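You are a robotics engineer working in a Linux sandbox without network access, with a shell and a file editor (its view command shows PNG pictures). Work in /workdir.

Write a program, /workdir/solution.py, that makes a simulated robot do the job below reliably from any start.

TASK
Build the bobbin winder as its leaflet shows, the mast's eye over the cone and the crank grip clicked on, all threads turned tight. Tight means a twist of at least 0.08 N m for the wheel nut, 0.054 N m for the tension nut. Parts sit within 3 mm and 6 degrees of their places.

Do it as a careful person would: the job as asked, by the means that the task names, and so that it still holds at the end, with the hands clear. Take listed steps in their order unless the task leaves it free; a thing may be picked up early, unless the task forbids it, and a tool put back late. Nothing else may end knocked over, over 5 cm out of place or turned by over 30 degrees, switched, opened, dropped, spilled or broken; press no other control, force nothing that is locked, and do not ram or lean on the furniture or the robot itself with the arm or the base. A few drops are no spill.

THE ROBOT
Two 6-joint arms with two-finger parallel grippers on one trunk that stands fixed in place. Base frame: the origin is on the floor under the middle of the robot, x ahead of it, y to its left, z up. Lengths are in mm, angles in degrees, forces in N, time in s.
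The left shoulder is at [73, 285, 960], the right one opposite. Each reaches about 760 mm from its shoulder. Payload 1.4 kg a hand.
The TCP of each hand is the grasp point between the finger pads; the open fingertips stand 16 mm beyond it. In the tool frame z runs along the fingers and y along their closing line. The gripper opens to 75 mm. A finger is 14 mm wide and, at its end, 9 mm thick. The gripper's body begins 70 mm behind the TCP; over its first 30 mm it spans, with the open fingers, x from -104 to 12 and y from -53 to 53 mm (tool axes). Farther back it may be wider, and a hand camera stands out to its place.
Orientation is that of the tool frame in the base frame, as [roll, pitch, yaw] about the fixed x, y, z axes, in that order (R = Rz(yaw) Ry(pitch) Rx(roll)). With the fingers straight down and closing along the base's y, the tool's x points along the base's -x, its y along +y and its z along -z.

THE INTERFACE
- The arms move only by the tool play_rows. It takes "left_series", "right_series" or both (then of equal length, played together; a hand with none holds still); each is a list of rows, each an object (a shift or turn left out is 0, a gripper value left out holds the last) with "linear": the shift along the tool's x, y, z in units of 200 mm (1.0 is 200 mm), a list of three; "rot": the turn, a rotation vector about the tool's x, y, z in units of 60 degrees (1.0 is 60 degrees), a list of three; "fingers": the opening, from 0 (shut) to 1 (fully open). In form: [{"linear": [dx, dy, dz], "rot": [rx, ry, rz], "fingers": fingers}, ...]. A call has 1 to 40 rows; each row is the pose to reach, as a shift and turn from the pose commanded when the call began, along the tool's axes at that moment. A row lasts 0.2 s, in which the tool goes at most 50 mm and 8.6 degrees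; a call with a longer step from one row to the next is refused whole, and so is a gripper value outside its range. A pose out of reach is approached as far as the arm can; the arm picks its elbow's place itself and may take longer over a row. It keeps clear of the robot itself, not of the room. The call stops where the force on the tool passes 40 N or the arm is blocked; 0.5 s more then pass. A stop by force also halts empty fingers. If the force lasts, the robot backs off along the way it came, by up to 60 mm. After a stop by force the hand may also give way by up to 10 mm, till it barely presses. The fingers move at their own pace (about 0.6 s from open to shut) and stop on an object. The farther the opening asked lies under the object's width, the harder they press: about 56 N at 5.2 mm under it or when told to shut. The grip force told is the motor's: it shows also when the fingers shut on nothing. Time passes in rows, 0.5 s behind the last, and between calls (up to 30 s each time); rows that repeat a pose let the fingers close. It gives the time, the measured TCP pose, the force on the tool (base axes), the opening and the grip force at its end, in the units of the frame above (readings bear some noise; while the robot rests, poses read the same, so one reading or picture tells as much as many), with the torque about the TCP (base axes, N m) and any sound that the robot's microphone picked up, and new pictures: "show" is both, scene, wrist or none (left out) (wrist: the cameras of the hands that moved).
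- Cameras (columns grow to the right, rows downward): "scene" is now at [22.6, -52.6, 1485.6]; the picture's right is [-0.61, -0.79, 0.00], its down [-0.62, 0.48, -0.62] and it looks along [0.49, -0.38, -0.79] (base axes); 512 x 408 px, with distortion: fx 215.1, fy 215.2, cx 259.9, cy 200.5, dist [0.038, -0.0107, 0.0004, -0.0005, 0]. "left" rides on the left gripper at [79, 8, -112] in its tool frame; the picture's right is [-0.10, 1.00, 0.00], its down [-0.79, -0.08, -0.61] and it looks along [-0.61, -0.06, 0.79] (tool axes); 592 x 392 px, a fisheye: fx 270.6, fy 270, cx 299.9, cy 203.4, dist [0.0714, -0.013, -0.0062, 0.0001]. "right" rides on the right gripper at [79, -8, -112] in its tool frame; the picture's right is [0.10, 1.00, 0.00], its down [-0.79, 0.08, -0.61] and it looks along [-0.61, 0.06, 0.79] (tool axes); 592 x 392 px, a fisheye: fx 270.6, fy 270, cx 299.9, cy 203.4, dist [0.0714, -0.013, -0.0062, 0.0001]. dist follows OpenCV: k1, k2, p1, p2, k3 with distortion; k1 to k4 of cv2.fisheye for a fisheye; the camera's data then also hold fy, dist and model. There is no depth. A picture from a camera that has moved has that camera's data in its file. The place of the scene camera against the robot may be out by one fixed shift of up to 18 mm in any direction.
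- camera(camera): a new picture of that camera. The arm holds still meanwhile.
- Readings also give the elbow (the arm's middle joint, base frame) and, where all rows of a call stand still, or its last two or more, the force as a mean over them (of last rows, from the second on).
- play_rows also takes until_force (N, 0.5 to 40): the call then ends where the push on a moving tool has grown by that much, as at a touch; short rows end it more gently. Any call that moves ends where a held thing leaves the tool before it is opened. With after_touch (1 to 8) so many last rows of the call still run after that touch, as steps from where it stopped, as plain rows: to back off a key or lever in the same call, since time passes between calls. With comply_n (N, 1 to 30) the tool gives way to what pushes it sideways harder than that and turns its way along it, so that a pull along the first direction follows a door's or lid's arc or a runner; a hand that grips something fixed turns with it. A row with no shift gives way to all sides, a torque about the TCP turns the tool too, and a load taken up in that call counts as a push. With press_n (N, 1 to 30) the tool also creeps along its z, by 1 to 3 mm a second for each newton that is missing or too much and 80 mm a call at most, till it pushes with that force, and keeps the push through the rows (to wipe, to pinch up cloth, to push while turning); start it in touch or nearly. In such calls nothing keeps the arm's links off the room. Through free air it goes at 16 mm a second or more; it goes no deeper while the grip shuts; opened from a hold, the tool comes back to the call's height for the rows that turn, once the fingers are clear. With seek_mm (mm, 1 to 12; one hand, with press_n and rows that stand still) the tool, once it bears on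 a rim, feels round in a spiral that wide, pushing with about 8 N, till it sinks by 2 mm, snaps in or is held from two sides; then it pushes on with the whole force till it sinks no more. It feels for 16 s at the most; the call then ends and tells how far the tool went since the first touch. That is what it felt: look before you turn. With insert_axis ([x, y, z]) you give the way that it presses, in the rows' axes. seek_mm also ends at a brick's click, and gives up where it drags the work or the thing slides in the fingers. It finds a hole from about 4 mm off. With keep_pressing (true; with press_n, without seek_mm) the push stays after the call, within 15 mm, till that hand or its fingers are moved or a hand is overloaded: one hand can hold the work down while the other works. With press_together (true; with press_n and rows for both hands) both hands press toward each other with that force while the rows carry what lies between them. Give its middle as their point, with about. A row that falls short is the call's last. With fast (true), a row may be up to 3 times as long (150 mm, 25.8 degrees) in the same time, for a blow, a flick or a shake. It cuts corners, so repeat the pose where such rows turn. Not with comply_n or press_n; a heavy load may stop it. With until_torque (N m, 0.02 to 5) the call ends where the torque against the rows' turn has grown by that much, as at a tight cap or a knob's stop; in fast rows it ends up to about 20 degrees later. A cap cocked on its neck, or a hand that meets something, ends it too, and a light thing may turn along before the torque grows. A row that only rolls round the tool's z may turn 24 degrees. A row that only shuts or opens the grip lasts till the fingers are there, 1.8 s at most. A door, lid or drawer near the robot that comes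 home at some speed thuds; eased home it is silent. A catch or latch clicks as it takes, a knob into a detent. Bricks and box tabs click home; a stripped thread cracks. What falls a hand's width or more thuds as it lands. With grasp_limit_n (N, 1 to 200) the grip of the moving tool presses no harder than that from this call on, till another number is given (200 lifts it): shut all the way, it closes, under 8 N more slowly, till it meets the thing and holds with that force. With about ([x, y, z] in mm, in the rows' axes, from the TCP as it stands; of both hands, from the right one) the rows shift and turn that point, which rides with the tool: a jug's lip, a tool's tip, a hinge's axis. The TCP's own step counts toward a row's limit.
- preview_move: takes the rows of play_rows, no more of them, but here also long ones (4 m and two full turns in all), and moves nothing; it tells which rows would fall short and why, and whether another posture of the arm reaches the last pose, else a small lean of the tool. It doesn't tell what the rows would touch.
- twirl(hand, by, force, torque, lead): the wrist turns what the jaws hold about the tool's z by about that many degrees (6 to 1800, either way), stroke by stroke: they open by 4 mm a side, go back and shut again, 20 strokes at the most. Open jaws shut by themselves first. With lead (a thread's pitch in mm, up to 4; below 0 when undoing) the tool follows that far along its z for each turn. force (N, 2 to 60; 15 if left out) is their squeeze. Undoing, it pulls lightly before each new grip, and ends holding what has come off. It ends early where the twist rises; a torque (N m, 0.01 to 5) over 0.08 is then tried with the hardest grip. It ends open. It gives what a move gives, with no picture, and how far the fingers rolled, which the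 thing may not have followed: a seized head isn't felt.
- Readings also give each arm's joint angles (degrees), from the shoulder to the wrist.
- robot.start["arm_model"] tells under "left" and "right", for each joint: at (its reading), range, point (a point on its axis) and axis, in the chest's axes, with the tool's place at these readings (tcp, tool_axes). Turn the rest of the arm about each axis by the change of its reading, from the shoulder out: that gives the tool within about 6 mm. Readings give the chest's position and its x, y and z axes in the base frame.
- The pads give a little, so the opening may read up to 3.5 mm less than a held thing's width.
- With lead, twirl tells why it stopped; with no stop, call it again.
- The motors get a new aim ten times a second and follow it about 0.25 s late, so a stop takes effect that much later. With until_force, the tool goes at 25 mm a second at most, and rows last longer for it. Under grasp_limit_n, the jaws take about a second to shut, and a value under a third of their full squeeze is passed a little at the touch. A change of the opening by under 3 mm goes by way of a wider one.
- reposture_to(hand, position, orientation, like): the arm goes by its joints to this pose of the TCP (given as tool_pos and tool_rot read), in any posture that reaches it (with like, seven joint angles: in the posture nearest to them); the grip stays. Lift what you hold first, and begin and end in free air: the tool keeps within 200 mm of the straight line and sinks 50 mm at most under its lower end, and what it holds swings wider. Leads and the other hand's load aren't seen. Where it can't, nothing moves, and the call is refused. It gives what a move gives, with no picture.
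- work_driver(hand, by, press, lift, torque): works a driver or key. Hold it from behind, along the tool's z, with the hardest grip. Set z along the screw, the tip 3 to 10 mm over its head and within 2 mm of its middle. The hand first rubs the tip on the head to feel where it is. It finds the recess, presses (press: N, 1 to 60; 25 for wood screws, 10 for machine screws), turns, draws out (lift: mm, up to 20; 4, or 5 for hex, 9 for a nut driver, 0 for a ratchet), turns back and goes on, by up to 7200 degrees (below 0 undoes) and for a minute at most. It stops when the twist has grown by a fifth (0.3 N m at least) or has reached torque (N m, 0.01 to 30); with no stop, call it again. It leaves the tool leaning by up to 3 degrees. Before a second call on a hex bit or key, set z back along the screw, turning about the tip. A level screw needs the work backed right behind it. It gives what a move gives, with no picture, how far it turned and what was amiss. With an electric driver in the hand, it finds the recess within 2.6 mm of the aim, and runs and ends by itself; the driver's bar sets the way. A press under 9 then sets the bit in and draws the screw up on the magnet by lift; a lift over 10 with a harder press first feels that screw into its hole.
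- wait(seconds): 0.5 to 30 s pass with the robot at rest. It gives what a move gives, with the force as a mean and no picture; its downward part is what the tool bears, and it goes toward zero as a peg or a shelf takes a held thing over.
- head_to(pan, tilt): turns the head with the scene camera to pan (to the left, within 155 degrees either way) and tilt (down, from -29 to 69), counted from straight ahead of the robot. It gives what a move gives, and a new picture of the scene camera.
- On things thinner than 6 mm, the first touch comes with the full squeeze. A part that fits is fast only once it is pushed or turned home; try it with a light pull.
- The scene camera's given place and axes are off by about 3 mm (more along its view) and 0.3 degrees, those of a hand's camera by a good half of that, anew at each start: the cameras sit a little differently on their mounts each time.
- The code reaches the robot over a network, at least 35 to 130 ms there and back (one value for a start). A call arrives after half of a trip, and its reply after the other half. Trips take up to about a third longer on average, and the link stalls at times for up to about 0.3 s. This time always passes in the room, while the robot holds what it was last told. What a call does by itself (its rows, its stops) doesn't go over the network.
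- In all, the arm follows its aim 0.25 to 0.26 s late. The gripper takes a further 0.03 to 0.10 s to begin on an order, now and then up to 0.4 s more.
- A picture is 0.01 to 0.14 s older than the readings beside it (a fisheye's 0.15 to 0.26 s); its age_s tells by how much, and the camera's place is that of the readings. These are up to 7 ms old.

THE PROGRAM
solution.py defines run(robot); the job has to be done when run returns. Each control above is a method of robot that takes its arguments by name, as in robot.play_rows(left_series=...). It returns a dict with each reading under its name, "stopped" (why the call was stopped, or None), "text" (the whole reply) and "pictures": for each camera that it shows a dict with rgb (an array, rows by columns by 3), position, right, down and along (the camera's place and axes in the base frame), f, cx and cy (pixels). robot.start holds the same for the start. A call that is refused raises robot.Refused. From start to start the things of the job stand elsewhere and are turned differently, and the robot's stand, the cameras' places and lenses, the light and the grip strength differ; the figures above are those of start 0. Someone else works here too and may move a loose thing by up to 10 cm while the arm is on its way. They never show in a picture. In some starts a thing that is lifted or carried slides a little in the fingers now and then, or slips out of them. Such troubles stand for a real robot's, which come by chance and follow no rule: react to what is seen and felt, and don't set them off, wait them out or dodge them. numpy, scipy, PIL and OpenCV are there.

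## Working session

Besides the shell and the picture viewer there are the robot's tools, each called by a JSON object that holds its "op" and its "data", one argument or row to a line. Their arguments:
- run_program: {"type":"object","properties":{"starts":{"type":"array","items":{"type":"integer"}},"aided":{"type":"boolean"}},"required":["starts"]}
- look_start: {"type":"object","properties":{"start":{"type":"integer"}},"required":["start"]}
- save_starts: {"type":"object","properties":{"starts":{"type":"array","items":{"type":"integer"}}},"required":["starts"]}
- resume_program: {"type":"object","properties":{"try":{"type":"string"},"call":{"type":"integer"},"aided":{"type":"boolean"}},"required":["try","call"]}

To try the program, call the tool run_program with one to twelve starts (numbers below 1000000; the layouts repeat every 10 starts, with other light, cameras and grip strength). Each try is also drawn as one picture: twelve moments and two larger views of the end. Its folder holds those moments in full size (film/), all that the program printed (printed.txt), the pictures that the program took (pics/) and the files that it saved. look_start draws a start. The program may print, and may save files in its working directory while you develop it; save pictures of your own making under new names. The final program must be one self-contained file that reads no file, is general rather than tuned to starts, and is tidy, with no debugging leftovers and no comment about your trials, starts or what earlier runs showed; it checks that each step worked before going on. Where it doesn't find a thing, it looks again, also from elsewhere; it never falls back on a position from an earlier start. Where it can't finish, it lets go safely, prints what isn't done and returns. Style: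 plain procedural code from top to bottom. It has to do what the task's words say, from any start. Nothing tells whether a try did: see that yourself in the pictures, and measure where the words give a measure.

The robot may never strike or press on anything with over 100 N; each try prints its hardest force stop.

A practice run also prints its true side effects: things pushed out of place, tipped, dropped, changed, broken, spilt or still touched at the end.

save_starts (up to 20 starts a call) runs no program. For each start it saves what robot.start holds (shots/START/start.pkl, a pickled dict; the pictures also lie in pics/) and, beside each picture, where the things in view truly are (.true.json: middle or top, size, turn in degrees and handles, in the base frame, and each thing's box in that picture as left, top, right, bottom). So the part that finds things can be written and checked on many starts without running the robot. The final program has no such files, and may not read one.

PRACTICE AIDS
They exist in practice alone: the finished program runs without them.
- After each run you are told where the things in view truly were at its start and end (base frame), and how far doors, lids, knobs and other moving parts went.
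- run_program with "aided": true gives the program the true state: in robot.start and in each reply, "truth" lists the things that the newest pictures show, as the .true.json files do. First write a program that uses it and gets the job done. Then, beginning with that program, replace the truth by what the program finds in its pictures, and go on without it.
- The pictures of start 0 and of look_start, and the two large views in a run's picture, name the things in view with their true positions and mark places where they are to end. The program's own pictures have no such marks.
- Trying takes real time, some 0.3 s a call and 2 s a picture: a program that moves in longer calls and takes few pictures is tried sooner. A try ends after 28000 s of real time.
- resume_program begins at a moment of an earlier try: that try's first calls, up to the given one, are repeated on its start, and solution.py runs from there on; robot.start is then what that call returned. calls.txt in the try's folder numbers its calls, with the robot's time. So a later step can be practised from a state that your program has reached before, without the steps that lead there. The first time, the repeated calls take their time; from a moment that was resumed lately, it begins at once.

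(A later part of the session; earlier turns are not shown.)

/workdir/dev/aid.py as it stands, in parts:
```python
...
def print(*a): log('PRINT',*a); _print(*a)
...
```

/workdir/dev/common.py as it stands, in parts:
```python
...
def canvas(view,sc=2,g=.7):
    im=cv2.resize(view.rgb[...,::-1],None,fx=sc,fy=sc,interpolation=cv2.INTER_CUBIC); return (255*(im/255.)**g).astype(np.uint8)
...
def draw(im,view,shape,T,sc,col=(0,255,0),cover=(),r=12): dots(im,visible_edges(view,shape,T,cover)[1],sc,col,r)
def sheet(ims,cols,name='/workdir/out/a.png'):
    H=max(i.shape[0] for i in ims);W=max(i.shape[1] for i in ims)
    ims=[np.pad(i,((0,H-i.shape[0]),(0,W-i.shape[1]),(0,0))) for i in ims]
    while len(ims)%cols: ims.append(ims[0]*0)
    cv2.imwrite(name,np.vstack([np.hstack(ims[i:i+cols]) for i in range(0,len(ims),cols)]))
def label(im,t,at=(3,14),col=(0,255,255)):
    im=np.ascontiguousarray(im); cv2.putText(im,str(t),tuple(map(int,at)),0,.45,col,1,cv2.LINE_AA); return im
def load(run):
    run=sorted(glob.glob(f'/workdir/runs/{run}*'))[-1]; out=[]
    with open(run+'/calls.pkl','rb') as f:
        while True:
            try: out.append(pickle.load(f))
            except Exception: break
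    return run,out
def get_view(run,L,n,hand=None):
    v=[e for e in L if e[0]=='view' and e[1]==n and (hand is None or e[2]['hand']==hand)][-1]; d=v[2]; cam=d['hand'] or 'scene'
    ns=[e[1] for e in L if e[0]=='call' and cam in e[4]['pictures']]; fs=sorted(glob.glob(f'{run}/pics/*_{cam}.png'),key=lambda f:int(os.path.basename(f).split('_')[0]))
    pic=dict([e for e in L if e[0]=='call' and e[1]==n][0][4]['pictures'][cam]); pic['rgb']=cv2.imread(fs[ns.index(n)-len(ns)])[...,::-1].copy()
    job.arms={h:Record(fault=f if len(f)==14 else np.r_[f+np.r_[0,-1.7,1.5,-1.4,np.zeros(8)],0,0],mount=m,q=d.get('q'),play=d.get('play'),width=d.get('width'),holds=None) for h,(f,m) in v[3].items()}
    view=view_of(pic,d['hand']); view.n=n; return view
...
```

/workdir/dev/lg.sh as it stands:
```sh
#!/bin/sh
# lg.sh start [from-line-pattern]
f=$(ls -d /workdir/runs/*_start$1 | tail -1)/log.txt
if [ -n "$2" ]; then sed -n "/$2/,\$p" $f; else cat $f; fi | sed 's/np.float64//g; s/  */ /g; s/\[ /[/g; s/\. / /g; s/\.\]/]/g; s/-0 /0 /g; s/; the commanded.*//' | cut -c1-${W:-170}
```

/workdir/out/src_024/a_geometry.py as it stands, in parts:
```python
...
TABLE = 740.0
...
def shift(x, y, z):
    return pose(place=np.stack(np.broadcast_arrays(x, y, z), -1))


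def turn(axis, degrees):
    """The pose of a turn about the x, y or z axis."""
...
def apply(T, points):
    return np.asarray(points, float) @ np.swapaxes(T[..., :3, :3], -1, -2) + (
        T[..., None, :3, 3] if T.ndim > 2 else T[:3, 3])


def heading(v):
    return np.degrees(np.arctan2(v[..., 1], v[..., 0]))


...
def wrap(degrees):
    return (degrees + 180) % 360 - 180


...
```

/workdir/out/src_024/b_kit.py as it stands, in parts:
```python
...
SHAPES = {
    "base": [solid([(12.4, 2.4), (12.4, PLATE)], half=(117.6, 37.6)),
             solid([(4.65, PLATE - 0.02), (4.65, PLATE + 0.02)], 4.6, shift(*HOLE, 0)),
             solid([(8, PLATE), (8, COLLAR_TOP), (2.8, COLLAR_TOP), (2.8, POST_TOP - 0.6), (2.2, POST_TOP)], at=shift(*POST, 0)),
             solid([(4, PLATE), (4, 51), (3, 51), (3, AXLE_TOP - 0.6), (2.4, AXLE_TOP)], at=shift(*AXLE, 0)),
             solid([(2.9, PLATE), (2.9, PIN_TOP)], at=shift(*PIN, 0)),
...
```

```bash
cd /workdir; dev/lg.sh 70 "STEP washer" | grep -v "CHECK\|see \|stroke\|RESULT" | sed '/STEP seat 1/,$d' | sed 's/^\[\([0-9]*\) [0-9]*\]/\1/; s/ slip \[[^]]*\] sc/ sc/' | head -175 | cut -c1-110
```

```text
53 STEP washer 0
55 pick washer right tilt 25 at [-1 4 15]
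63 picked w 20.0 sc 0.75 slip [-0.5 -0.1 0 0.3 -0.2 0.3] err [1 0.7 -0.5 0 ]
65 near [0.1 0.5 13.9] true [-0.4 0.8 13.5 1 ] sc 0.75 0.77
67 near [0.7 -1 5.9] true [1.5 -0.4 5.5 1 ] sc 0.75 0.56
68 in? True [-0.9 -2.9 -5.4]
74 push 5 [0.1 -2.1 -33.7]
75 touch [-0.3 -0.3 -33.5] true [-0.5 -0.2 -33.5 1 ] sc 0.76 0.69
75 lowered True
79 seated True seen [-0.4 -0.1 0.2] true [-0.5 -0.2 0.5 0 ]
79 STEP wheel 0
81 pick wheel right tilt 45 at [2 6 29]
100 picked w 24.5 sc 0.68 slip [0.3 0 -0.7 0.3 0.6 -0.7] err [0.2 1.5 -2.6 0 ]
102 near [1 -2 11.7] true [1.2 -2.4 12 1 ] sc 0.65 0.62
104 near [-0.1 -2.6 3.9] true [0.2 -2.3 4 0 ] sc 0.7 0.59
105 in? True [0.9 -2.3 -5.2]
109 push 5 [1.5 -2 -33.2]
110 touch [0.1 0.3 -32.5] true [-0.5 -0.2 -32 1 ] sc 0.71 0.67
110 lowered True
114 seated True seen [-0.2 -0.7 -0.1] true [-0.5 -0.2 0 0 ]
114 STEP wheel nut 0
116 pick wheel nut right tilt 30 at [-3 3 19]
124 picked w 19.2 sc 0.8 slip [-0.2 -0.3 0 0.1 0.2 -0.2] err [-0.1 0.9 -1 0 ]
126 near [0.8 -1.2 16.7] true [1.3 -1.4 17.5 0 ] sc 0.78 0.78
128 near [-0.7 -0.4 3.3] true [0.3 -1.3 3.5 0 ] sc 0.79 0.7
130 touch [1.6 -1 -0.1] true [2.3 -1.6 0.5 0 ] sc 0.75 0.73
131 rub [-0.3 0.3] 1.0 [0.5 0.2 -0.2]
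134 touch [0.9 0.5 -0.8] true [-0.4 0.8 -0.5 1 ] sc 0.74 0.67
136 touch [0.8 0.4 -0.6] true [-0.4 0.8 -0.5 0 ] sc 0.72 0.65
136 catches True
194 touch [-0.4 0.1 -5.5] true [-0.4 0.8 -5.5 0 ] sc 0.67 0.7
198 seated True seen [0 0.1 0.3] true [-0.4 0.8 0.5 0 ]
198 STEP crank grip 0
200 crank True -150.62
202 pick crank grip right tilt 15 at [-2 0 34]
212 picked w 15.0 sc 0.78 slip [-0.1 0.2 0 0.5 0 0.6] err [1.5 1.3 -0.5 0 ]
214 crank True -151.62
214 near [0.2 -0.9 23.5] true [0.3 -0.8 23.9 0 ] sc 0.82 0.77
216 near [0 -0.1 8 ] true [0.4 0.2 7.9 0 ] sc 0.8 0.79
217 in? True [0.1 -1.6 -5.4]
218 TEXT None ['heard: snap']
218 push 4 [0.6 -2.4 -13 ]
219 touch [1.5 -2 -12.9] true [1.2 -1 -12.1 1 ] sc 0.77 0.72
222 STEP spindle 0
224 pick spindle right tilt 20 at [-3 1 29]
237 picked w 16.5 sc 0.55 slip [0.2 -0.2 0 0.6 0.2 0.4] err [-0.5 1.1 1.2 0 ]
239 near [-0.1 1.1 16.8] true [-2 1.2 18.5 0 ] sc 0.61 0.85
241 near [0.1 1.1 4.3] true [-1 1.1 5.5 1 ] sc 0.58 0.91
242 in? False [-2.1 -1.2 -0.7]
243 touch [-3 -0.4 -0.1] true [-4.3 -0.5 1.5 2 ] sc 0.53 0.92
244 rub [0.6 -0.2] 2.0 [-1.3 0.3 0.5]
244 in? False [-1.3 0.3 0.5]
245 rub [0.6 -0.2] 2.7 [-1.5 0 0.2]
245 in? False [-1.5 0 0.2]
245 withdraw
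250 near [-2.5 0.8 14.9] true [-4 1.5 16.5 1 ] sc 0.58 0.84
252 in? True [-1.2 0.1 -6.3]
254 push 5 [-0.9 -0.1 -15.2]
255 touch [0.4 0 -14.7] true [0 1 -12.5 1 ] sc 0.61 0.8
255 lowered True
259 seated True seen [-0.3 -0.4 -0.8] true [0 1 0.5 0 ]
259 STEP tyre 0
261 pick tyre right tilt 20 at [-3 1 19]
269 picked w 25.8 sc 0.76 slip [0.1 -0.5 0 0.6 0 0.6] err [1.7 0.1 1.1 1 ]
271 near [-3.2 1.2 30.7] true [-3.7 1.8 31.9 1 ] sc 0.79 0.87
273 near [-2.2 1.8 5.2] true [-3.7 1.8 6.9 2 ] sc 0.75 0.91
274 in? False [-1.8 0.8 -1.4]
275 touch [-1.8 1.4 -1 ] true [-3.7 1.8 0.9 1 ] sc 0.73 0.91
276 rub [1.5 -0.6] 2.0 [-2.5 0.7 -0.3]
276 in? False [-2.5 0.7 -0.3]
277 rub [1.5 -0.6] 2.7 [-2 -0.2 -0.7]
277 in? False [-2 -0.2 -0.7]
277 withdraw
282 near [-1.6 2.9 15 ] true [-3.5 2.8 16.9 1 ] sc 0.77 0.88
285 push 4 [-0.1 -0.4 -2.7]
285 in? False [-0.1 -0.4 -2.7]
286 touch [-0.1 0.3 -1.3] true [-1.8 0.5 0.9 1 ] sc 0.71 0.93
287 rub [2.1 -0.5] 2.2 [-1 1.3 -0.5]
287 in? False [-1 1.3 -0.5]
288 rub [2.1 -0.5] 2.9 [-1.8 1.2 -0.5]
288 in? False [-1.8 1.2 -0.5]
288 withdraw
293 near [-1.6 1.3 13.1] true [-2.7 1.6 14.9 1 ] sc 0.77 0.89
296 push 4 [-0.4 -0.9 -13.6]
296 in? True [-0.4 -0.9 -13.6]
298 push 5 [0.1 -0.7 -20.6]
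299 touch [1.2 -0.1 -19.2] true [0.2 0.2 -17.1 1 ] sc 0.74 0.92
299 lowered True
303 seated True seen [0.2 0.1 0.1] true [-0.7 1.4 1.3 0 ]
303 STEP bobbin 0
305 pick bobbin right tilt 15 at [-2 0 18]
316 picked w 18.1 sc 0.56 slip [0.1 -0.5 0 0.4 0.3 0.3] err [1.8 2 0.2 0 ]
318 near [-0.2 1.6 15.4] true [-0.4 3.3 15.8 1 ] sc 0.68 0.82
320 near [0.6 0.6 4.1] true [0.5 2.2 4.8 1 ] sc 0.69 0.8
321 in? True [-0.3 -1.2 -7.8]
323 push 5 [-1.1 -0.7 -15.8]
324 touch [-0.4 0 -15 ] true [-0.6 1.3 -14.2 1 ] sc 0.6 0.82
324 lowered True
328 seated True seen [-0.4 0.1 0.5] true [-0.6 1.3 0.4 0 ]
328 STEP disc 0
330 pick disc right tilt 15 at [0 2 15]
339 picked w 25.1 sc 0.76 slip [0.5 0 0 0 -0.7 0.7] err [1.4 2.8 -2.2 2 ]
341 near [-0.4 0.9 15.1] true [-1.4 2.5 13.3 2 ] sc 0.77 0.71
343 near [0.2 -0.6 3.5] true [-1.7 0.5 1.3 2 ] sc 0.75 0.75
344 in? False [-0.3 1.3 1.9]
345 touch [-0.7 1.5 2.2] true [-2.4 2.6 0.3 1 ] sc 0.77 0.74
346 rub [0.9 -0.6] 2.0 [0.1 -1.2 0.3]
346 in? False [0.1 -1.2 0.3]
347 rub [0.9 -0.6] 2.7 [-0.6 -1.4 -6 ]
347 in? True [-0.6 -1.4 -6 ]
351 push 5 [0.1 -1.2 -30.3]
352 touch [1.2 -0.9 -31 ] true [-0.7 0.3 -31.7 2 ] sc 0.6 0.74
352 lowered True
356 seated True seen [0.1 -0.1 0.5] true [-0.7 0.3 0.5 0 ]
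356 STEP disc 0
358 pick disc right tilt 15 at [0 2 15]
367 picked w 25.0 sc 0.62 slip [0.4 0.3 0 0 0 0.1] err [1 1.5 -1.3 3 ]
369 near [-1.6 0.8 15.7] true [-2.5 1.6 14.3 3 ] sc 0.69 0.73
371 near [-0.9 0.7 7.1] true [-0.5 1.3 5.3 3 ] sc 0.69 0.63
372 in? False [-1.3 0.3 1.7]
373 touch [-1.1 0.5 1.8] true [-1.5 1.5 0.3 3 ] sc 0.69 0.7
374 rub [1.1 -0.7] 2.0 [0.4 -1.3 -4.3]
374 in? True [0.4 -1.3 -4.3]
378 push 3 [1.4 -0.8 -23.2]
379 touch [0.6 -0.8 -23.6] true [-0.7 0.3 -24.7 3 ] sc 0.57 0.65
379 lowered True
383 seated True seen [0.6 0.5 0.3] true [-0.7 0.3 -4.5 0 ]
383 STEP spring 0
385 pick spring right tilt 15 at [-2 1 21]
396 picked w 10.0 sc 0.6 slip [0.1 0.1 0 -0.3 -0.1 -0.3] err [0.7 2.3 -0.4 0 ]
398 near [-1 -0.3 16.1] true [-0.7 0.3 16.8 0 ] sc 0.61 0.79
400 near [-1.4 -0.3 5.8] true [0.3 0.2 5.8 1 ] sc 0.75 0.62
401 in? True [-1.3 -1.8 -6.6]
404 push 5 [-1 -1.2 -23.3]
405 touch [-1.2 -0.8 -23.3] true [-0.8 -0.7 -22.2 1 ] sc 0.62 0.81
405 lowered True
411 seated True seen [-0.3 -0.3 0.2] true [-0.8 -0.7 0 0 ]
411 STEP tension nut 0
413 pick tension nut right tilt 10 at [-1 -1 19]
420 picked w 16.3 sc 0.74 slip [0.1 -0.1 0 0.5 0.3 0.5] err [1 2.5 -0.6 0 ]
422 near [-1.7 1.8 13.9] true [-1.4 2.5 13.8 0 ] sc 0.77 0.74
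424 near [0.6 1.8 5.1] true [0.6 2.2 4.8 1 ] sc 0.72 0.75
426 touch [-2.5 0 0.9] true [-2.7 0.6 -0.2 0 ] sc 0.69 0.73
426 withdraw
431 near [-2 1.8 11.3] true [-2.4 2.6 11.8 1 ] sc 0.75 0.71
434 touch [0.2 -0.1 0.7] true [0.2 -0.8 -0.2 0 ] sc 0.74 0.73
435 rub [0.8 -0.6] 1.0 [0 0 0.7]
438 touch [-0.3 0 -0.5] true [0.2 -0.8 -0.2 0 ] sc 0.65 0.74
440 touch [-0.3 -0.1 -0.2] true [0.2 -0.8 -0.2 0 ] sc 0.67 0.73
440 catches True
498 touch [0.8 -0.4 -5.3] true [0.2 -0.8 -6.2 0 ] sc 0.6 0.77
502 seated True seen [0 -0.2 0.3] true [0.2 -0.8 0 0 ]
502 STEP rod 0
504 pick rod right tilt 20 at [1 3 52]
517 picked w 4.6 sc 0.62 slip [-0.6 0.1 0 -0.4 -1.2 0.7] err [-1.1 -1.9 1.8 0 ]
519 near [1.6 -1.5 12.5] true [2 -3.1 14.5 1 ] sc 0.69 0.82
521 near [1.8 0.1 6.7] true [2 -3.1 8.5 1 ] sc 0.66 0.81
522 in? False [1.6 -0.8 -1.9]
523 touch [0.8 -1.1 -1.8] true [0.8 -4 -0.5 1 ] sc 0.56 0.79
524 rub [-0.9 0.9] 2.0 [-0.4 1.1 -10.3]
524 in? True [-0.4 1.1 -10.3]
526 push 5 [1 1 -16.3]
527 touch [0.3 -0.1 -17.3] true [0.1 -1.9 -14.5 1 ] sc 0.51 0.75
527 lowered True
531 seated True seen [0.2 0 -0.2] true [0.3 -0.9 -0.5 0 ]
531 STEP seat 0
533 pick seat right tilt 15 at [-2 1 27]
541 picked w 19.8 sc 0.71 slip [0.3 0.7 0 -0.2 0.1 0 ] err [2.1 1.5 -1.1 1 ]
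543 near [0.1 0.2 14.1] true [0 -0.9 14 1 ] sc 0.74 0.81
545 near [-0.2 -0.9 2 ] true [-0.5 -1.9 2 1 ] sc 0.73 0.82
546 in? False [0.1 -7.8 -10.7]
547 touch [0.7 -7.7 -10.5] true [0.6 -8.2 -11 1 ] sc 0.73 0.79
547 withdraw
553 near [1.6 1.3 15.9] true [1.7 0.4 15 1 ] sc 0.75 0.77
555 in? False [0.2 1.3 -0.5]
```

```bash
cd /workdir; for s in 70 72 74 76 78; do d=runs/025_start$s; echo $s $(stat -c %y $d/ckpt_$(ls $d | grep ckpt | sed 's/ckpt_//; s/.pkl//' | sort -n | head -1).pkl | cut -c12-19) $(stat -c %y $d/log.txt | cut -c12-19) $(ls $d/pics/*.png | wc -l); done; for f in $(ls runs/025_start70 | grep ckpt | sort -t_ -k2 -n); do echo -n "$f $(stat -c %y runs/025_start70/$f | cut -c12-19); "; done; echo
cat > dev/l2.sh <<'E'
#!/bin/sh
# l2.sh start from to
/workdir/dev/lg.sh $1 | awk -v a=$2 -v b=$3 '{n=substr($1,2)+0} n>=a && n<=b' | grep -v "CHECK\|RESULT" | sed 's/^\[\([0-9]*\) [0-9]*\]/\1/; s/ slip \[[^]]*\] sc/ sc/; s/ \]/]/g' | cut -c1-${W:-120}
E
chmod +x dev/l2.sh; dev/l2.sh 70 546 640 | head -50; echo ...; dev/l2.sh 70 1000 1080; echo; dev/l2.sh 74 839 920
```

```text
70 17:43:38 18:54:06 336
72 17:43:32 18:48:42 298
74 17:43:36 18:42:50 341
76 17:44:06 18:38:02 325
78 17:43:16 19:00:01 362
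ckpt_53.pkl 17:43:38; ckpt_79.pkl 17:44:09; ckpt_114.pkl 17:45:32; ckpt_198.pkl 17:49:33; ckpt_222.pkl 17:50:01; ckpt_259.pkl 17:51:17; ckpt_303.pkl 17:53:16; ckpt_328.pkl 17:54:14; ckpt_356.pkl 17:55:41; ckpt_383.pkl 17:56:49; ckpt_411.pkl 17:58:21; ckpt_502.pkl 18:04:45; ckpt_531.pkl 18:06:13; ckpt_1036.pkl 18:46:02; ckpt_1080.pkl 18:47:19; 
546 in? False [0.1 -7.8 -10.7]
547 touch [0.7 -7.7 -10.5] true [0.6 -8.2 -11 1] sc 0.73 0.79
547 withdraw
553 near [1.6 1.3 15.9] true [1.7 0.4 15 1] sc 0.75 0.77
555 in? False [0.2 1.3 -0.5]
556 touch [0.2 1.9 0] true [0.2 0.8 0 1] sc 0.73 0.78
557 rub [-0.2 1] 2.2 [-0.4 0.7 0.4]
557 in? False [-0.4 0.7 0.4]
558 rub [-0.2 1] 2.9 [-0.8 1.3 1.2]
558 in? False [-0.8 1.3 1.2]
558 withdraw
563 near [0.3 -1.4 9.6] true [0.1 -1.6 9 1] sc 0.73 0.79
565 in? False [-0.2 0.9 -0.4]
566 touch [-0.7 1.2 0] true [-0.5 0.5 0 1] sc 0.71 0.78
567 rub [0 0.8] 2.4 [-1.1 0.2 -0.2]
567 in? False [-1.1 0.2 -0.2]
568 rub [0 0.8] 3.1 [-0.8 0.3 -0.1]
568 in? False [-0.8 0.3 -0.1]
568 withdraw
573 near [0.1 -2.1 11.3] true [-0.1 -2.5 11 1] sc 0.72 0.83
575 in? False [-0.1 0.5 -1]
576 touch [0.9 1.5 0.2] true [0.5 1.1 0 1] sc 0.73 0.81
577 rub [-0.2 0.3] 2.6 [-0.9 4.4 0.8]
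577 in? False [-0.9 4.4 0.8]
578 rub [-0.2 0.3] 3.3 [0.3 -0.9 0.5]
578 in? False [0.3 -0.9 0.5]
578 withdraw
583 near [0.1 0.2 14.8] true [0.6 -0.2 15 1] sc 0.72 0.78
585 in? False [-0.5 -0.1 -0.4]
586 touch [0.8 0.5 0.1] true [1 -0.3 0 1] sc 0.73 0.78
587 rub [-0.4 0.5] 2.8 [0.2 0 0.3]
587 in? False [0.2 0 0.3]
588 rub [-0.4 0.5] 3.5 [0.6 -0.7 -0.1]
588 in? False [0.6 -0.7 -0.1]
588 withdraw
593 near [0 0.3 12.2] true [-0.5 -0.2 12 1] sc 0.73 0.78
595 in? False [0.4 -0.7 -0.6]
596 touch [2.2 0 0.1] true [1.5 -1.1 0 1] sc 0.72 0.78
597 rub [-0.6 -0.9] 3.0 [0.1 -0.5 0.2]
597 in? False [0.1 -0.5 0.2]
598 rub [-0.6 -0.9] 3.7 [-0.5 -0.9 0.4]
598 in? False [-0.5 -0.9 0.4]
598 withdraw
603 near [0.9 -1.8 11.5] true [1 -2.7 11 1] sc 0.71 0.78
605 in? False [-1.9 -0.1 -0.3]
606 touch [-0.8 0.7 0.1] true [-0.5 0.2 0 1] sc 0.72 0.79
607 rub [-0.8 1.2] 3.2 [-0.5 0.6 0.1]
607 in? False [-0.5 0.6 0.1]
608 rub [-0.8 1.2] 3.9 [-0.4 0.4 -0.1]
608 in? False [-0.4 0.4 -0.1]
...
1000 touch [-0.1 -0.7 -0.9] true [0.3 -1.9 0 1] sc 0.73 0.7
1001 rub [-1 1.4] 3.0 [-1.1 0.6 -0.6]
1001 in? False [-1.1 0.6 -0.6]
1002 rub [-1 1.4] 3.7 [-1.6 0.6 -0.7]
1002 in? False [-1.6 0.6 -0.7]
1002 withdraw
1007 near [0 -1 11.2] true [0.1 -2.8 12 1] sc 0.75 0.74
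1010 push 4 [-0.6 -0.9 -2.7]
1010 in? False [-0.6 -0.9 -2.7]
1011 touch [-0.1 -0.4 -1.2] true [0.3 -1.9 -1 0] sc 0.75 0.75
1012 rub [-1.1 1.6] 3.2 [-1.5 1.9 -0.4]
1012 in? False [-1.5 1.9 -0.4]
1013 rub [-1.1 1.6] 3.9 [-1.1 1.1 -0.3]
1013 in? False [-1.1 1.1 -0.3]
1013 withdraw
1018 near [1.3 -0.7 9.5] true [2.3 -2.1 10 1] sc 0.74 0.78
1021 push 4 [-0.1 -1.1 -2.6]
1021 in? False [-0.1 -1.1 -2.6]
1022 touch [-0.3 -0.7 -1.3] true [0.1 -2.8 -1 1] sc 0.74 0.74
1023 rub [0.7 0.8] 3.4 [1.3 -4 -10.5]
1023 in? True [1.3 -4 -10.5]
1031 push 5 [0.3 -1.6 -71.7]
1032 touch [0 -0.6 -71.1] true [0.3 -1.9 -71 1] sc 0.61 0.78
1032 lowered True
1036 seated True seen [0.3 0.7 0.7] true [0.4 -0.9 0 0]
1036 STEP cone 0
1038 see cone insp 0.64 0.1 [0.1 0.2 3.3]
1040 see cone insp 0.71 0.53 [1.8 -0.5 2]
1040 pick cone right tilt 20 at [-2 3 62]
1042 see cone pick 0.71 0.57 [1.5 0.1 1.6]
1045 see cone pick 0.64 0.6 [-0.1 1.2 -0.2]
1048 see cone pick 0.67 0.62 [-0.4 -0.2 0.2]
1051 picked w 32.1 sc 0.66 slip [0 0.4 0 -0.5 -0.2 0] err [1.9 2 -0.8 1]
1051 work yaw 150.0 stroke 0.0 tilt 20
1053 near [-0.6 0.5 13.5] true [-0.9 1.5 12.5 0] sc 0.67 0.76
1055 near [-0.2 -0.9 3.1] true [-0.6 0.2 1.5 0] sc 0.64 0.8
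1056 in? False [1 -6.6 -11.5]
1057 touch [0 -6.4 -11] true [-0.3 -4.9 -12.5 2] sc 0.63 0.84
1057 withdraw
1063 near [0.6 -0.1 14.2] true [-0.2 0.3 13.5 1] sc 0.67 0.78
1065 in? True [0.8 -5.7 -12.1]
1068 touch [-0.8 -0.7 -33.3] true [-0.4 -0.6 -34.5 0] sc 0.63 0.82
1070 touch [-0.4 -0.9 -43.7] true [-0.2 0.3 -44.5 0] sc 0.6 0.81
1072 touch [-0.4 0.3 -54.2] true [-0.1 1.3 -55.5 0] sc 0.64 0.82
1074 touch [-0.3 0.7 -64.2] true [-0.1 1.3 -64.5 0] sc 0.65 0.81
1075 push 5 [0.2 -1.2 -66.7]
1076 touch [0.2 -0.4 -66.1] true [-0.2 0.3 -66.5 0] sc 0.66 0.74
1076 lowered True
1080 seated True seen [0.6 -0.5 0.9] true [0.5 -1.8 0.5 0]
1080 STEP mast 0

839 seated True seen [0 0 -0.4] true [-0.4 0.7 -0.5 0]
839 STEP seat 0
841 see seat insp 0.78 0.91 [-0.6 0.6 0.5]
841 pick seat left tilt 11 at [0 2 27]
843 see seat pick 0.76 0.86 [-0.9 1 0]
845 see seat pick 0.67 0.57 [0.7 0.2 0.6]
848 picked w 20.1 sc 0.64 slip [-0.1 0.4 0 -0.3 0 -0.1] err [-0.8 0.6 -1.6 0]
848 work yaw 120.0 stroke 0.0 tilt 10
850 near [-0.9 -0.9 13] true [-0.7 -0.7 12 1] sc 0.62 0.7
852 near [-0.1 -0.7 3.5] true [-0.1 -0.1 3 1] sc 0.64 0.7
853 in? False [0.6 0.1 -0.1]
854 touch [1.6 -0.6 0.1] true [1.4 -0.3 0 1] sc 0.65 0.69
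855 rub [-0.3 0.3] 2.0 [-1.2 -2.1 -8.1]
855 in? True [-1.2 -2.1 -8.1]
862 push 5 [-0.3 -2.9 -70.6]
863 touch [0.3 -0.7 -69.8] true [0.6 -0.7 -70.9 1] sc 0.69 0.7
863 lowered True
867 seated True seen [0.3 -0.8 0.9] true [0.6 -0.7 0.1 0]
867 STEP cone 0
869 see cone insp 0.72 0.63 [0 -0.4 1.4]
869 pick cone left tilt 60 at [-1 8 76]
871 see cone pick 0.59 0.68 [-3.4 3.8 0.7]
875 see cone pick 0.47 0.69 [3.2 1.6 -0.5]
879 see cone pick 0.63 0.74 [2.2 -2.8 -0.1]
883 see cone pick 0.64 0.73 [0.9 0.5 -0.3]
886 picked w 28.9 sc 0.61 slip [-0.2 -0.5 0 0.6 -0.1 -0.3] err [-0.7 0 -0.6 0]
886 work yaw 130.0 stroke 0.0 tilt 60
888 near [0.6 -1.1 9.4] true [0.5 -0.2 9.5 0] sc 0.59 0.79
890 near [-1.3 0.6 5.3] true [-1.8 2.2 4.5 0] sc 0.59 0.6
891 in? False [-13.9 -12.8 -19.5]
892 touch [-14.3 -12.6 -19.8] true [-11.8 -9 -20.5 3] sc 0.57 0.79
892 withdraw
899 near [0.7 -2.2 11.6] true [0.5 -1.8 10.5 0] sc 0.56 0.82
901 in? False [-11.9 -11.1 -21.2]
902 touch [-11.8 -10.7 -21.1] true [-9.1 -8 -21.5 4] sc 0.57 0.8
902 withdraw
909 near [-0.1 -1.1 12.2] true [-0.3 -0.6 11.5 0] sc 0.58 0.82
911 in? False [-12.9 -11.3 -19.6]
912 touch [-14.2 -12.2 -18.1] true [-9.8 -8.2 -20.5 4] sc 0.6 0.79
912 withdraw
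919 near [2.1 0.5 15.2] true [0.1 0.1 11.5 1] sc 0.57 0.56
```

```bash
cd /workdir; cat > dev/tr.py <<'E'
# tr.py run name n1 n2 ...: true place in the true base's frame
exec(open('/workdir/dev/common.py').read())
run,L=load(sys.argv[1]); B=None; ns=list(map(int,sys.argv[3:]))
for e in L:
    if e[0]=='call' and e[4].get('truth'):
        for t in e[4]['truth']:
            if t['name']=='winder base': B=shift(*t['centre'][:2],TABLE)@turn('z',t['yaw'])
        if e[1] in ns or len(ns)==2 and ns[0]<=e[1]<=ns[1]:
            for t in e[4]['truth']:
                if sys.argv[2] in t['name']: print(e[1],t['name'],apply(inv(B),t['centre']).round(1),'tilt',t['tilt'],'yaw',round(wrap(t['yaw']-heading(B[:3,0]))))
E
python dev/tr.py 025_start70 "cone rod" 528 640; python dev/tr.py 025_start78 "cone rod" 628 680; dev/l2.sh 78 632 670
```

```text
528 cone rod [-94.9  -6.9  49. ] tilt 1 yaw 41
529 cone rod [-94.7  -5.9  48. ] tilt 0 yaw 41
530 cone rod [-94.7  -5.9  48. ] tilt 0 yaw 41
531 cone rod [-94.7  -5.9  48. ] tilt 0 yaw 41
532 cone rod [-94.7  -5.9  48. ] tilt 0 yaw 41
533 cone rod [-94.7  -5.9  48. ] tilt 0 yaw 41
534 cone rod [-94.7  -5.9  48. ] tilt 0 yaw 41
535 cone rod [-94.7  -5.9  48. ] tilt 0 yaw 41
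536 cone rod [-94.7  -5.9  48. ] tilt 0 yaw 41
537 cone rod [-94.7  -5.9  48. ] tilt 0 yaw 41
538 cone rod [-94.7  -5.9  48. ] tilt 0 yaw 41
539 cone rod [-94.7  -5.9  48. ] tilt 0 yaw 41
540 cone rod [-94.7  -5.9  48. ] tilt 0 yaw 41
541 cone rod [-94.7  -5.9  48. ] tilt 0 yaw 41
542 cone rod [-94.7  -5.9  48. ] tilt 0 yaw 41
543 cone rod [-94.7  -5.9  48. ] tilt 0 yaw 41
544 cone rod [-94.7  -5.9  48. ] tilt 0 yaw 41
545 cone rod [-94.7  -5.9  48. ] tilt 0 yaw 41
546 cone rod [-94.2  -9.   49. ] tilt 6 yaw 43
547 cone rod [-94.2  -9.   49. ] tilt 6 yaw 43
548 cone rod [-94.2  -9.   49. ] tilt 6 yaw 43
549 cone rod [-94.2  -9.   49. ] tilt 5 yaw 44
550 cone rod [-94.2  -9.   49. ] tilt 6 yaw 45
551 cone rod [-94.2  -9.   49. ] tilt 6 yaw 45
552 cone rod [-94.2  -9.   49. ] tilt 6 yaw 45
553 cone rod [-94.2  -9.   49. ] tilt 6 yaw 45
554 cone rod [-94.2  -9.   49. ] tilt 6 yaw 45
555 cone rod [-94.3 -10.   48. ] tilt 6 yaw 45
556 cone rod [-94.3 -10.   48. ] tilt 6 yaw 45
557 cone rod [-93.3 -10.1  48. ] tilt 7 yaw 45
558 cone rod [-94.3 -10.   48. ] tilt 6 yaw 45
559 cone rod [-94.2  -9.   49. ] tilt 6 yaw 45
560 cone rod [-94.2  -9.   49. ] tilt 6 yaw 45
561 cone rod [-94.2  -9.   49. ] tilt 6 yaw 45
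562 cone rod [-94.2  -9.   49. ] tilt 6 yaw 45
563 cone rod [-94.2  -9.   49. ] tilt 6 yaw 45
564 cone rod [-94.2  -9.   49. ] tilt 6 yaw 45
565 cone rod [-95.3  -9.8  48. ] tilt 6 yaw 46
566 cone rod [-95.3  -9.8  48. ] tilt 6 yaw 46
567 cone rod [-94.3 -10.   49. ] tilt 6 yaw 45
568 cone rod [-93.3 -10.1  49. ] tilt 6 yaw 45
569 cone rod [-93.   -8.1  49. ] tilt 5 yaw 45
570 cone rod [-94.  -8.  49.] tilt 4 yaw 45
571 cone rod [-94.  -8.  49.] tilt 4 yaw 45
572 cone rod [-94.  -8.  49.] tilt 4 yaw 45
573 cone rod [-94.  -8.  49.] tilt 4 yaw 45
574 cone rod [-94.  -8.  49.] tilt 4 yaw 45
575 cone rod [-94.  -8.  49.] tilt 4 yaw 46
576 cone rod [-94.  -8.  49.] tilt 4 yaw 46
577 cone rod [-94.9  -6.9  49. ] tilt 2 yaw 45
578 cone rod [-94.2  -9.   49. ] tilt 6 yaw 45
579 cone rod [-94.2  -9.   49. ] tilt 5 yaw 45
580 cone rod [-93.2  -9.1  49. ] tilt 6 yaw 45
581 cone rod [-93.2  -9.1  49. ] tilt 6 yaw 45
582 cone rod [-93.2  -9.1  49. ] tilt 6 yaw 45
583 cone rod [-93.2  -9.1  49. ] tilt 6 yaw 45
584 cone rod [-93.2  -9.1  49. ] tilt 6 yaw 45
585 cone rod [-93.2  -9.1  48. ] tilt 6 yaw 45
586 cone rod [-93.2  -9.1  48. ] tilt 6 yaw 45
587 cone rod [-93.3 -10.1  48. ] tilt 7 yaw 45
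588 cone rod [-93.3 -10.1  48. ] tilt 7 yaw 45
589 cone rod [-93.2  -9.1  49. ] tilt 7 yaw 45
590 cone rod [-93.2  -9.1  49. ] tilt 6 yaw 45
591 cone rod [-93.2  -9.1  49. ] tilt 6 yaw 45
592 cone rod [-93.2  -9.1  49. ] tilt 6 yaw 45
593 cone rod [-93.2  -9.1  49. ] tilt 6 yaw 45
594 cone rod [-93.2  -9.1  49. ] tilt 6 yaw 45
595 cone rod [-93.2  -9.1  48. ] tilt 6 yaw 45
596 cone rod [-93.2  -9.1  48. ] tilt 6 yaw 45
597 cone rod [-94.3 -10.   48. ] tilt 6 yaw 46
598 cone rod [-95.3  -9.8  48. ] tilt 6 yaw 46
599 cone rod [-95.3  -9.8  49. ] tilt 5 yaw 46
600 cone rod [-95.3  -9.8  49. ] tilt 5 yaw 46
601 cone rod [-95.3  -9.8  49. ] tilt 5 yaw 46
602 cone rod [-95.3  -9.8  49. ] tilt 5 yaw 46
603 cone rod [-95.3  -9.8  49. ] tilt 5 yaw 46
604 cone rod [-95.3  -9.8  49. ] tilt 5 yaw 46
605 cone rod [-95.3  -9.8  49. ] tilt 6 yaw 46
606 cone rod [-95.3  -9.8  49. ] tilt 6 yaw 46
607 cone rod [-95.3  -9.8  48. ] tilt 6 yaw 45
608 cone rod [-95.3  -9.8  49. ] tilt 6 yaw 45
609 cone rod [-95.3  -9.8  49. ] tilt 6 yaw 45
610 cone rod [-95.3  -9.8  49. ] tilt 6 yaw 45
611 cone rod [-95.3  -9.8  49. ] tilt 6 yaw 45
612 cone rod [-95.3  -9.8  49. ] tilt 6 yaw 45
613 cone rod [-95.3  -9.8  49. ] tilt 6 yaw 45
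614 cone rod [-95.3  -9.8  49. ] tilt 6 yaw 45
615 cone rod [-95.3  -9.8  49. ] tilt 6 yaw 45
616 cone rod [-95.3  -9.8  49. ] tilt 6 yaw 45
617 cone rod [-95.3  -9.8  49. ] tilt 6 yaw 45
618 cone rod [-94.3 -10.   49. ] tilt 6 yaw 45
619 cone rod [-95.2  -8.8  49. ] tilt 5 yaw 45
620 cone rod [-94.2  -9.   49. ] tilt 5 yaw 45
621 cone rod [-94.2  -9.   49. ] tilt 5 yaw 45
622 cone rod [-94.2  -9.   49. ] tilt 5 yaw 45
623 cone rod [-94.2  -9.   49. ] tilt 5 yaw 45
624 cone rod [-94.2  -9.   49. ] tilt 5 yaw 45
625 cone rod [-94.2  -9.   49. ] tilt 5 yaw 45
626 cone rod [-94.2  -9.   49. ] tilt 5 yaw 45
627 cone rod [-94.2  -9.   49. ] tilt 5 yaw 45
628 cone rod [-94.2  -9.   49. ] tilt 5 yaw 45
629 cone rod [-94.2  -9.   49. ] tilt 5 yaw 45
630 cone rod [-94.2  -9.   49. ] tilt 5 yaw 45
631 cone rod [-94.2  -9.   49. ] tilt 5 yaw 45
632 cone rod [-94.2  -9.   49. ] tilt 5 yaw 45
633 cone rod [-94.2  -9.   49. ] tilt 5 yaw 45
634 cone rod [-94.2  -9.   49. ] tilt 5 yaw 45
635 cone rod [-94.2  -9.   49. ] tilt 5 yaw 45
636 cone rod [-96.3  -9.7  48. ] tilt 6 yaw 45
637 cone rod [-96.3  -9.7  48. ] tilt 6 yaw 45
638 cone rod [-95.2  -8.8  49. ] tilt 4 yaw 45
639 cone rod [-95.   -7.9  49. ] tilt 3 yaw 45
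640 cone rod [-94.9  -6.9  49. ] tilt 2 yaw 45
628 cone rod [-95.6  -4.7  48. ] tilt 1 yaw 5
629 cone rod [-95.6  -4.7  49. ] tilt 1 yaw 5
630 cone rod [-95.6  -4.7  48. ] tilt 0 yaw 5
631 cone rod [-95.6  -4.7  48. ] tilt 0 yaw 5
632 cone rod [-95.6  -4.7  48. ] tilt 0 yaw 5
633 cone rod [-95.6  -4.7  48. ] tilt 0 yaw 5
634 cone rod [-95.6  -4.7  48. ] tilt 0 yaw 5
635 cone rod [-95.6  -4.7  48. ] tilt 0 yaw 5
636 cone rod [-95.6  -4.7  48. ] tilt 0 yaw 5
637 cone rod [-95.6  -4.7  48. ] tilt 0 yaw 5
638 cone rod [-95.6  -4.7  48. ] tilt 0 yaw 5
639 cone rod [-95.6  -4.7  48. ] tilt 0 yaw 5
640 cone rod [-95.6  -4.7  48. ] tilt 0 yaw 5
641 cone rod [-95.6  -4.7  48. ] tilt 0 yaw 5
642 cone rod [-95.6  -4.7  48. ] tilt 0 yaw 5
643 cone rod [-95.6  -4.7  48. ] tilt 0 yaw 5
644 cone rod [-95.6  -4.7  48. ] tilt 0 yaw 5
645 cone rod [-95.6  -4.7  48. ] tilt 0 yaw 5
646 cone rod [-95.6  -4.7  48. ] tilt 0 yaw 5
647 cone rod [-95.6  -4.7  48. ] tilt 0 yaw 5
648 cone rod [-99.   -3.4  49. ] tilt 6 yaw 7
649 cone rod [-99.   -3.4  49. ] tilt 6 yaw 7
650 cone rod [-98.1  -2.8  49. ] tilt 5 yaw 8
651 cone rod [-97.6  -3.6  49. ] tilt 4 yaw 8
652 cone rod [-94.8  -4.1  48. ] tilt 0 yaw 8
653 cone rod [-94.8  -4.1  48. ] tilt 0 yaw 8
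654 cone rod [-94.8  -4.1  48. ] tilt 0 yaw 8
655 cone rod [-94.8  -4.1  48. ] tilt 0 yaw 8
656 cone rod [-94.8  -4.1  48. ] tilt 0 yaw 8
657 cone rod [-94.8  -4.1  48. ] tilt 0 yaw 8
658 cone rod [-94.8  -4.1  48. ] tilt 0 yaw 8
659 cone rod [-96.8  -3.   49. ] tilt 3 yaw 9
660 cone rod [-95.4  -3.3  49. ] tilt 2 yaw 8
661 cone rod [-94.8  -4.1  48. ] tilt 0 yaw 8
662 cone rod [-94.8  -4.1  48. ] tilt 0 yaw 8
663 cone rod [-94.8  -4.1  48. ] tilt 0 yaw 8
664 cone rod [-94.8  -4.1  48. ] tilt 0 yaw 8
665 cone rod [-94.8  -4.1  48. ] tilt 0 yaw 8
666 cone rod [-94.8  -4.1  48. ] tilt 0 yaw 8
667 cone rod [-98.4  -4.2  49. ] tilt 5 yaw 9
668 cone rod [-98.4  -4.2  49. ] tilt 5 yaw 9
669 cone rod [-98.4  -4.2  49. ] tilt 5 yaw 10
670 cone rod [-98.4  -4.2  49. ] tilt 5 yaw 11
671 cone rod [-97.8  -5.   49. ] tilt 4 yaw 11
672 cone rod [-97.   -4.4  49. ] tilt 4 yaw 11
673 cone rod [-97.   -4.4  49. ] tilt 4 yaw 11
674 cone rod [-97.   -4.4  49. ] tilt 4 yaw 11
675 cone rod [-97.   -4.4  49. ] tilt 4 yaw 11
676 cone rod [-98.4  -4.2  49. ] tilt 5 yaw 11
677 cone rod [-98.4  -4.2  49. ] tilt 5 yaw 11
678 cone rod [-98.1  -2.8  49. ] tilt 6 yaw 13
679 cone rod [-99.   -3.4  49. ] tilt 6 yaw 14
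680 cone rod [-99.   -3.4  49. ] tilt 6 yaw 14
632 seated True seen [-0.1 0 -0.2] true [-0.6 0.3 -0.5 0]
632 STEP seat 0
635 see seat insp 0.85 0.86 [1.2 -1.8 1.2]
635 pick seat left tilt 15 at [-1 2 27]
637 see seat pick 0.75 0.77 [0.4 -0.1 1.5]
640 see seat pick 0.72 0.43 [0.3 0.4 -0.7]
643 picked w 20.6 sc 0.69 slip [0 -0.1 0 0 0 0.1] err [0.1 1 -1.1 0]
643 work yaw 80.0 stroke 0.0 tilt 15
645 near [-0.5 1.9 17.5] true [-0.6 1.7 17 1] sc 0.75 0.85
647 near [-0.5 -0.5 5.4] true [-0.4 -0.6 5 1] sc 0.74 0.64
648 in? False [-7.3 0.5 -8.5]
649 touch [-6.8 1.2 -8.7] true [-6.4 3 -9 3] sc 0.76 0.78
649 withdraw
655 near [-0.3 3.2 15.6] true [-0.4 3.2 14 1] sc 0.75 0.84
657 in? False [2.2 1.7 1.3]
658 touch [2.4 -0.9 0.6] true [3.1 -0.3 0 1] sc 0.73 0.83
659 rub [0.4 0] 2.2 [-1.5 -0.3 0.8]
659 in? False [-1.5 -0.3 0.8]
660 rub [0.4 0] 2.9 [1.6 0.3 1.2]
660 in? False [1.6 0.3 1.2]
660 withdraw
665 near [0.5 2.2 14.1] true [1 3.1 14 1] sc 0.74 0.82
667 in? False [-7.3 1.6 -8.4]
668 touch [-6.8 -0.2 -8.3] true [-5.6 0.5 -9 3] sc 0.76 0.77
668 withdraw
```

```bash
cd /workdir; dev/l2.sh 70 1080 1200; echo; dev/l2.sh 74 1147 1182; echo; dev/l2.sh 76 1101 1163; echo;  dev/l2.sh 78 1341 1440
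```

```text
1080 seated True seen [0.6 -0.5 0.9] true [0.5 -1.8 0.5 0]
1080 STEP mast 0
1086 inspect mast True [-3.2 1.3 -0.2 92]
1086 pick mast right tilt 13 at [5 -7 105]
1088 see mast pick 0.54 0.86 [-3 2.9 -1.1]
1092 see mast pick 0.57 0.87 [1.2 0.4 -1]
1097 picked w 1.8 sc 0.57 slip [-0.6 -0.4 1.5 2 -1.8 -1] err [-0.8 0.8 -2.9 92]
1104 laid mast [421 -342 746] err [5.6 6.3 0.9 92]
1110 inspect mast True [2.2 1.1 0.4 92]
1110 pick mast right tilt -21 at [4 -7 82]
1112 see mast pick 0.52 0.95 [-1.8 0.6 0.8]
1116 see mast pick 0.69 0.94 [0.2 1.8 0.9]
1120 see mast pick 0.7 0.95 [-0.2 -1 -0.3]
1124 see mast pick 0.7 0.93 [0.4 0.6 -0.3]
1130 picked w 2.3 sc 0.75 slip [-0.6 0.2 1.2 0.2 -0.7 -0.2] err [3.5 0.2 0.5 92]
1130 work yaw -0.0 stroke 0.0 tilt 71
1132 near [2.8 0.4 12.7] true [2.8 -0.3 11.9 2] sc 0.72 0.78
1134 near [-1.2 1.2 5.3] true [-1.2 0.7 5.3 1] sc 0.75 0.82
1135 in? True [0.7 -2.1 -4.9]
1138 push 5 [1 -2.4 -25]
1139 touch [-0.2 0.8 -24.1] true [0 -0.1 -23.5 1] sc 0.74 0.57
1139 lowered True
1147 FIND AGAIN mast
1151 find mast True 2 [-239.6 -39.5 55.1 2]
1151 seated False seen [291.5 31.1 -4.1] true [51.9 -8.4 50.9 2]
1153 STEP mast 1
1159 inspect mast True [-238.2 -39 53.1 2]
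1159 pick mast right tilt 38 at [-46 -33 155]
1161 see mast pick 0.33 0.66 [-0.2 2.9 -0.6]
1161 PRINT Trying the mast again: the mast isn't where it was
1166 STEP mast 2
1172 inspect mast True [-242 -38.7 55.9 2]
1172 pick mast right tilt 42 at [-46 -33 155]
1174 see mast pick 0.43 0.72 [1 2.3 -0.2]
1176 see mast pick 0.44 0.7 [-1.1 1.3 -0.5]
1179 see mast pick 0.42 0.67 [-0.1 -0.3 -0.1]
1180 PRINT Trying the mast again: the fingers missed the mast
1185 STEP mast 3
1191 inspect mast True [-241 -39.5 55.9 2]
1191 pick mast right tilt 40 at [-46 -33 155]
1193 see mast pick 0.41 0.76 [0.8 -1.9 0.5]
1193 PRINT Trying the mast again: the mast isn't where it was
1198 STEP mast 4

1147 seated True seen [0.3 -0.6 0.9] true [1 -0.8 0.5 0]
1147 STEP mast 0
1153 inspect mast True [-0.9 -0.4 -0.9 92]
1153 pick mast left tilt 34 at [3 -7 109]
1155 see mast pick 0.58 0.73 [-3.2 -0.7 0.8]
1158 see mast pick 0.67 0.67 [-1.1 2 0.4]
1163 picked w 1.8 sc 0.43 slip [0 0.2 0.1 0.1 0 0] err [1.1 2.6 -0.3 92]
1163 work yaw 0.0 stroke 0.0 tilt -60
1165 PRINT Trying the mast again: the base isn't where it was
1169 STEP mast 1
1169 work yaw -0.0 stroke 0.0 tilt -60
1171 PRINT Trying the mast again: the base isn't where it was
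1180 laid mast [544 -132 746] err [7.4 1.3 0.9 92]
1182 STEP mast 2

1101 seated True seen [0.5 1.2 1.1] true [1.2 0.1 0.5 0]
1101 STEP mast 0
1107 inspect mast True [-3.6 2.6 5.2 92]
1107 pick mast right tilt 12 at [-23 -27 156]
1110 see mast pick 0.48 0.92 [-4.7 -2.1 0.6]
1114 see mast pick 0.33 0.84 [0.9 -0.5 0.5]
1119 picked w 2.2 sc 0.31 slip [0.1 0.1 -0.8 -0.1 0.2 0.3] err [2.7 1.5 4.6 92]
1126 laid mast [511 -213 746] err [4.3 5.1 0.9 92]
1133 inspect mast True [-1.7 1.3 2.8 92]
1133 pick mast left tilt 42 at [4 -6 111]
1135 see mast pick 0.63 0.92 [-1.5 1.4 1]
1139 see mast pick 0.58 0.94 [-1.5 -1.9 0.5]
1144 picked w 2.2 sc 0.38 slip [-0.2 -0.3 0.5 0.9 0 0] err [-1.5 3.1 1.5 93]
1144 work yaw -0.0 stroke 0.0 tilt -51
1146 PRINT Trying the mast again: the base isn't where it was
1150 STEP mast 1
1150 work yaw 0.0 stroke 0.0 tilt -51
1152 PRINT Trying the mast again: the base isn't where it was
1161 laid mast [576 -177 746] err [0.5 0.6 0.9 92]
1163 STEP mast 2

1341 seated True seen [-0.3 0.6 1.3] true [-0.2 1.9 0.5 0]
1341 STEP mast 0
1347 inspect mast True [-1.2 1 -1.7 92]
1347 pick mast right tilt 26 at [-28 -29 155]
1349 see mast pick 0.59 0.89 [2.5 -1.7 0]
1352 see mast pick 0.58 0.81 [-4.3 3.9 -0.2]
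1354 see mast pick 0.66 0.82 [1.5 0.2 -1.4]
1358 see mast pick 0.66 0.82 [-0.4 2.1 -0.1]
1363 picked w 2.2 sc 0.71 slip [-0.2 0.5 0.5 -2.4 0.2 -0.4] err [-0.1 -1.3 -0.7 92]
1370 laid mast [521 -298 746] err [-2.7 0.1 0.9 92]
1376 inspect mast True [-0.9 2.8 -1.2 92]
1376 pick mast right tilt -32 at [4 -7 84]
1378 see mast pick 0.66 0.88 [-0.4 -1.3 -0.5]
1381 see mast pick 0.7 0.77 [0.2 2.7 0]
1383 see mast pick 0.68 0.82 [-0.2 -0.1 2.2]
1388 picked w 2.3 sc 0.65 slip [0 0 0 0 0 0] err [-0.3 1.5 -8.7 92] SLID 1.85
1388 work yaw 0.0 stroke 0.0 tilt 60
1390 near [0.7 2.5 16.9] true [-1 7.8 16.1 1] sc 0.79 0.89 SLID 1.85
1392 near [0 1.4 7.6] true [-2 6.2 7.2 1] sc 0.77 0.85 SLID 1.85
1393 in? False [-1.6 -0.4 0.4]
1394 touch [-3 0.7 0.8] true [-5.3 5.3 0.2 1] sc 0.76 0.67 SLID 1.85
1395 rub [1 -1.3] 2.0 [-2.6 -0.5 0.8]
1395 in? False [-2.6 -0.5 0.8]
1396 rub [1 -1.3] 2.7 [-1.9 -1.1 0.6]
1396 in? False [-1.9 -1.1 0.6]
1396 withdraw
1401 near [-2.4 2.4 14.6] true [-4.6 7.8 14.2 0] sc 0.79 0.88 SLID 1.85
1403 in? False [-1.6 -1.3 -1.1]
1404 touch [0.8 -1 0.3] true [-1.3 3.7 -1.1 1] sc 0.77 0.88 SLID 1.85
1405 rub [0.5 -0.4] 2.2 [0.6 -8.1 -13.1]
1405 in? False [0.6 -8.1 -13.1]
1406 TEXT stopped in row 31 (right hand): the held thing left the tool
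1406 rub [0.5 -0.4] 2.9 [-4 -12.2 -31.1]
1406 in? False [-4 -12.2 -31.1]
1406 withdraw
1415 PRINT Trying the mast again: the mast has left the hand
1417 STEP mast 1
1424 inspect mast False [2.2 1.4 -43.3 1]
1424 FIND AGAIN mast
1431 PRINT Trying the mast again: something holds the right arm back
1436 STEP mast 2
1438 PRINT Trying the mast again: something holds the right arm back
```

```bash
cd /workdir; python dev/tr.py 025_start78 "mast" 1383 1418 | awk 'NR%2' ; cat > dev/pics.py <<'E'
# pics.py run:n,n ... : raw pictures with the last held fit
exec(open('/workdir/dev/common.py').read())
ims=[]; sc=float(os.environ.get('SC',1))
for arg in sys.argv[1:]:
    r,ns=arg.split(':'); run,L=load(r); allv=[e[1] for e in L if e[0]=='view']
    for n in map(int,ns.split(',')):
        n=min(allv,key=lambda m:abs(m-n)); v=get_view(run,L,n); im=canvas(v,sc,.8); txt=''
        fs=[e for e in L if e[0]=='fit' and e[1]==n and isinstance(e[2],str)]; best={}
        for e in fs:
            if e[2] not in best or e[5]>=best[e[2]][5]: best[e[2]]=e
        for (k,e),col in zip(best.items(),[(0,255,0),(0,0,255),(255,255,0),(255,0,255)]*5):
            v.T=e[7]; txt+=f' {k} {e[5]:.2f}/{e[6]}'
            if not os.environ.get('RAW'): draw(im,v,SHAPES[k],e[4],sc,col,e[8],9)
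        ims.append(label(im[::-1,::-1] if os.environ.get('FLIP') else im,f'{r[-2:]}:{n}{txt}'))
sheet(ims,int(os.environ.get('COLS',3)))
E
rm -f out/a.png; python dev/pics.py 025_start74:1163,1165 025_start76:1146 025_start72:1066,1081 025_start76:839 025_start78:1388,1404,1419
```

```text
1383 thread mast [ 108.7 -266.9    8. ] tilt 92 yaw 52
1385 thread mast [ 108.7 -266.9    8. ] tilt 92 yaw 52
1387 thread mast [ 110.9 -263.    49. ] tilt 92 yaw 51
1389 thread mast [-70.9  21.1 125. ] tilt 1 yaw -8
1391 thread mast [-71.4  18.3 116. ] tilt 1 yaw -6
1393 thread mast [-74.5  17.4 109. ] tilt 1 yaw -5
1395 thread mast [-72.5  16.4 109. ] tilt 1 yaw -5
1397 thread mast [-71.1  16.1 109. ] tilt 1 yaw -5
1399 thread mast [-74.5  17.4 122. ] tilt 0 yaw -4
1401 thread mast [-73.4  19.4 123. ] tilt 0 yaw -5
1403 thread mast [-70.3  16.7 108. ] tilt 1 yaw -5
1405 thread mast [-70.1   9.5  92. ] tilt 3 yaw -1
1407 thread mast [-67.8  14.8  86. ] tilt 2 yaw 0
1409 thread mast [-68.8  12.9  85. ] tilt 0 yaw 0
1411 thread mast [-69.4  13.7  85. ] tilt 0 yaw 0
1413 thread mast [-68.8  12.9  85. ] tilt 0 yaw 0
1415 thread mast [-68.9  16.5  88. ] tilt 3 yaw 0
1417 thread mast [-70.2  13.1  85. ] tilt 1 yaw -1
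```

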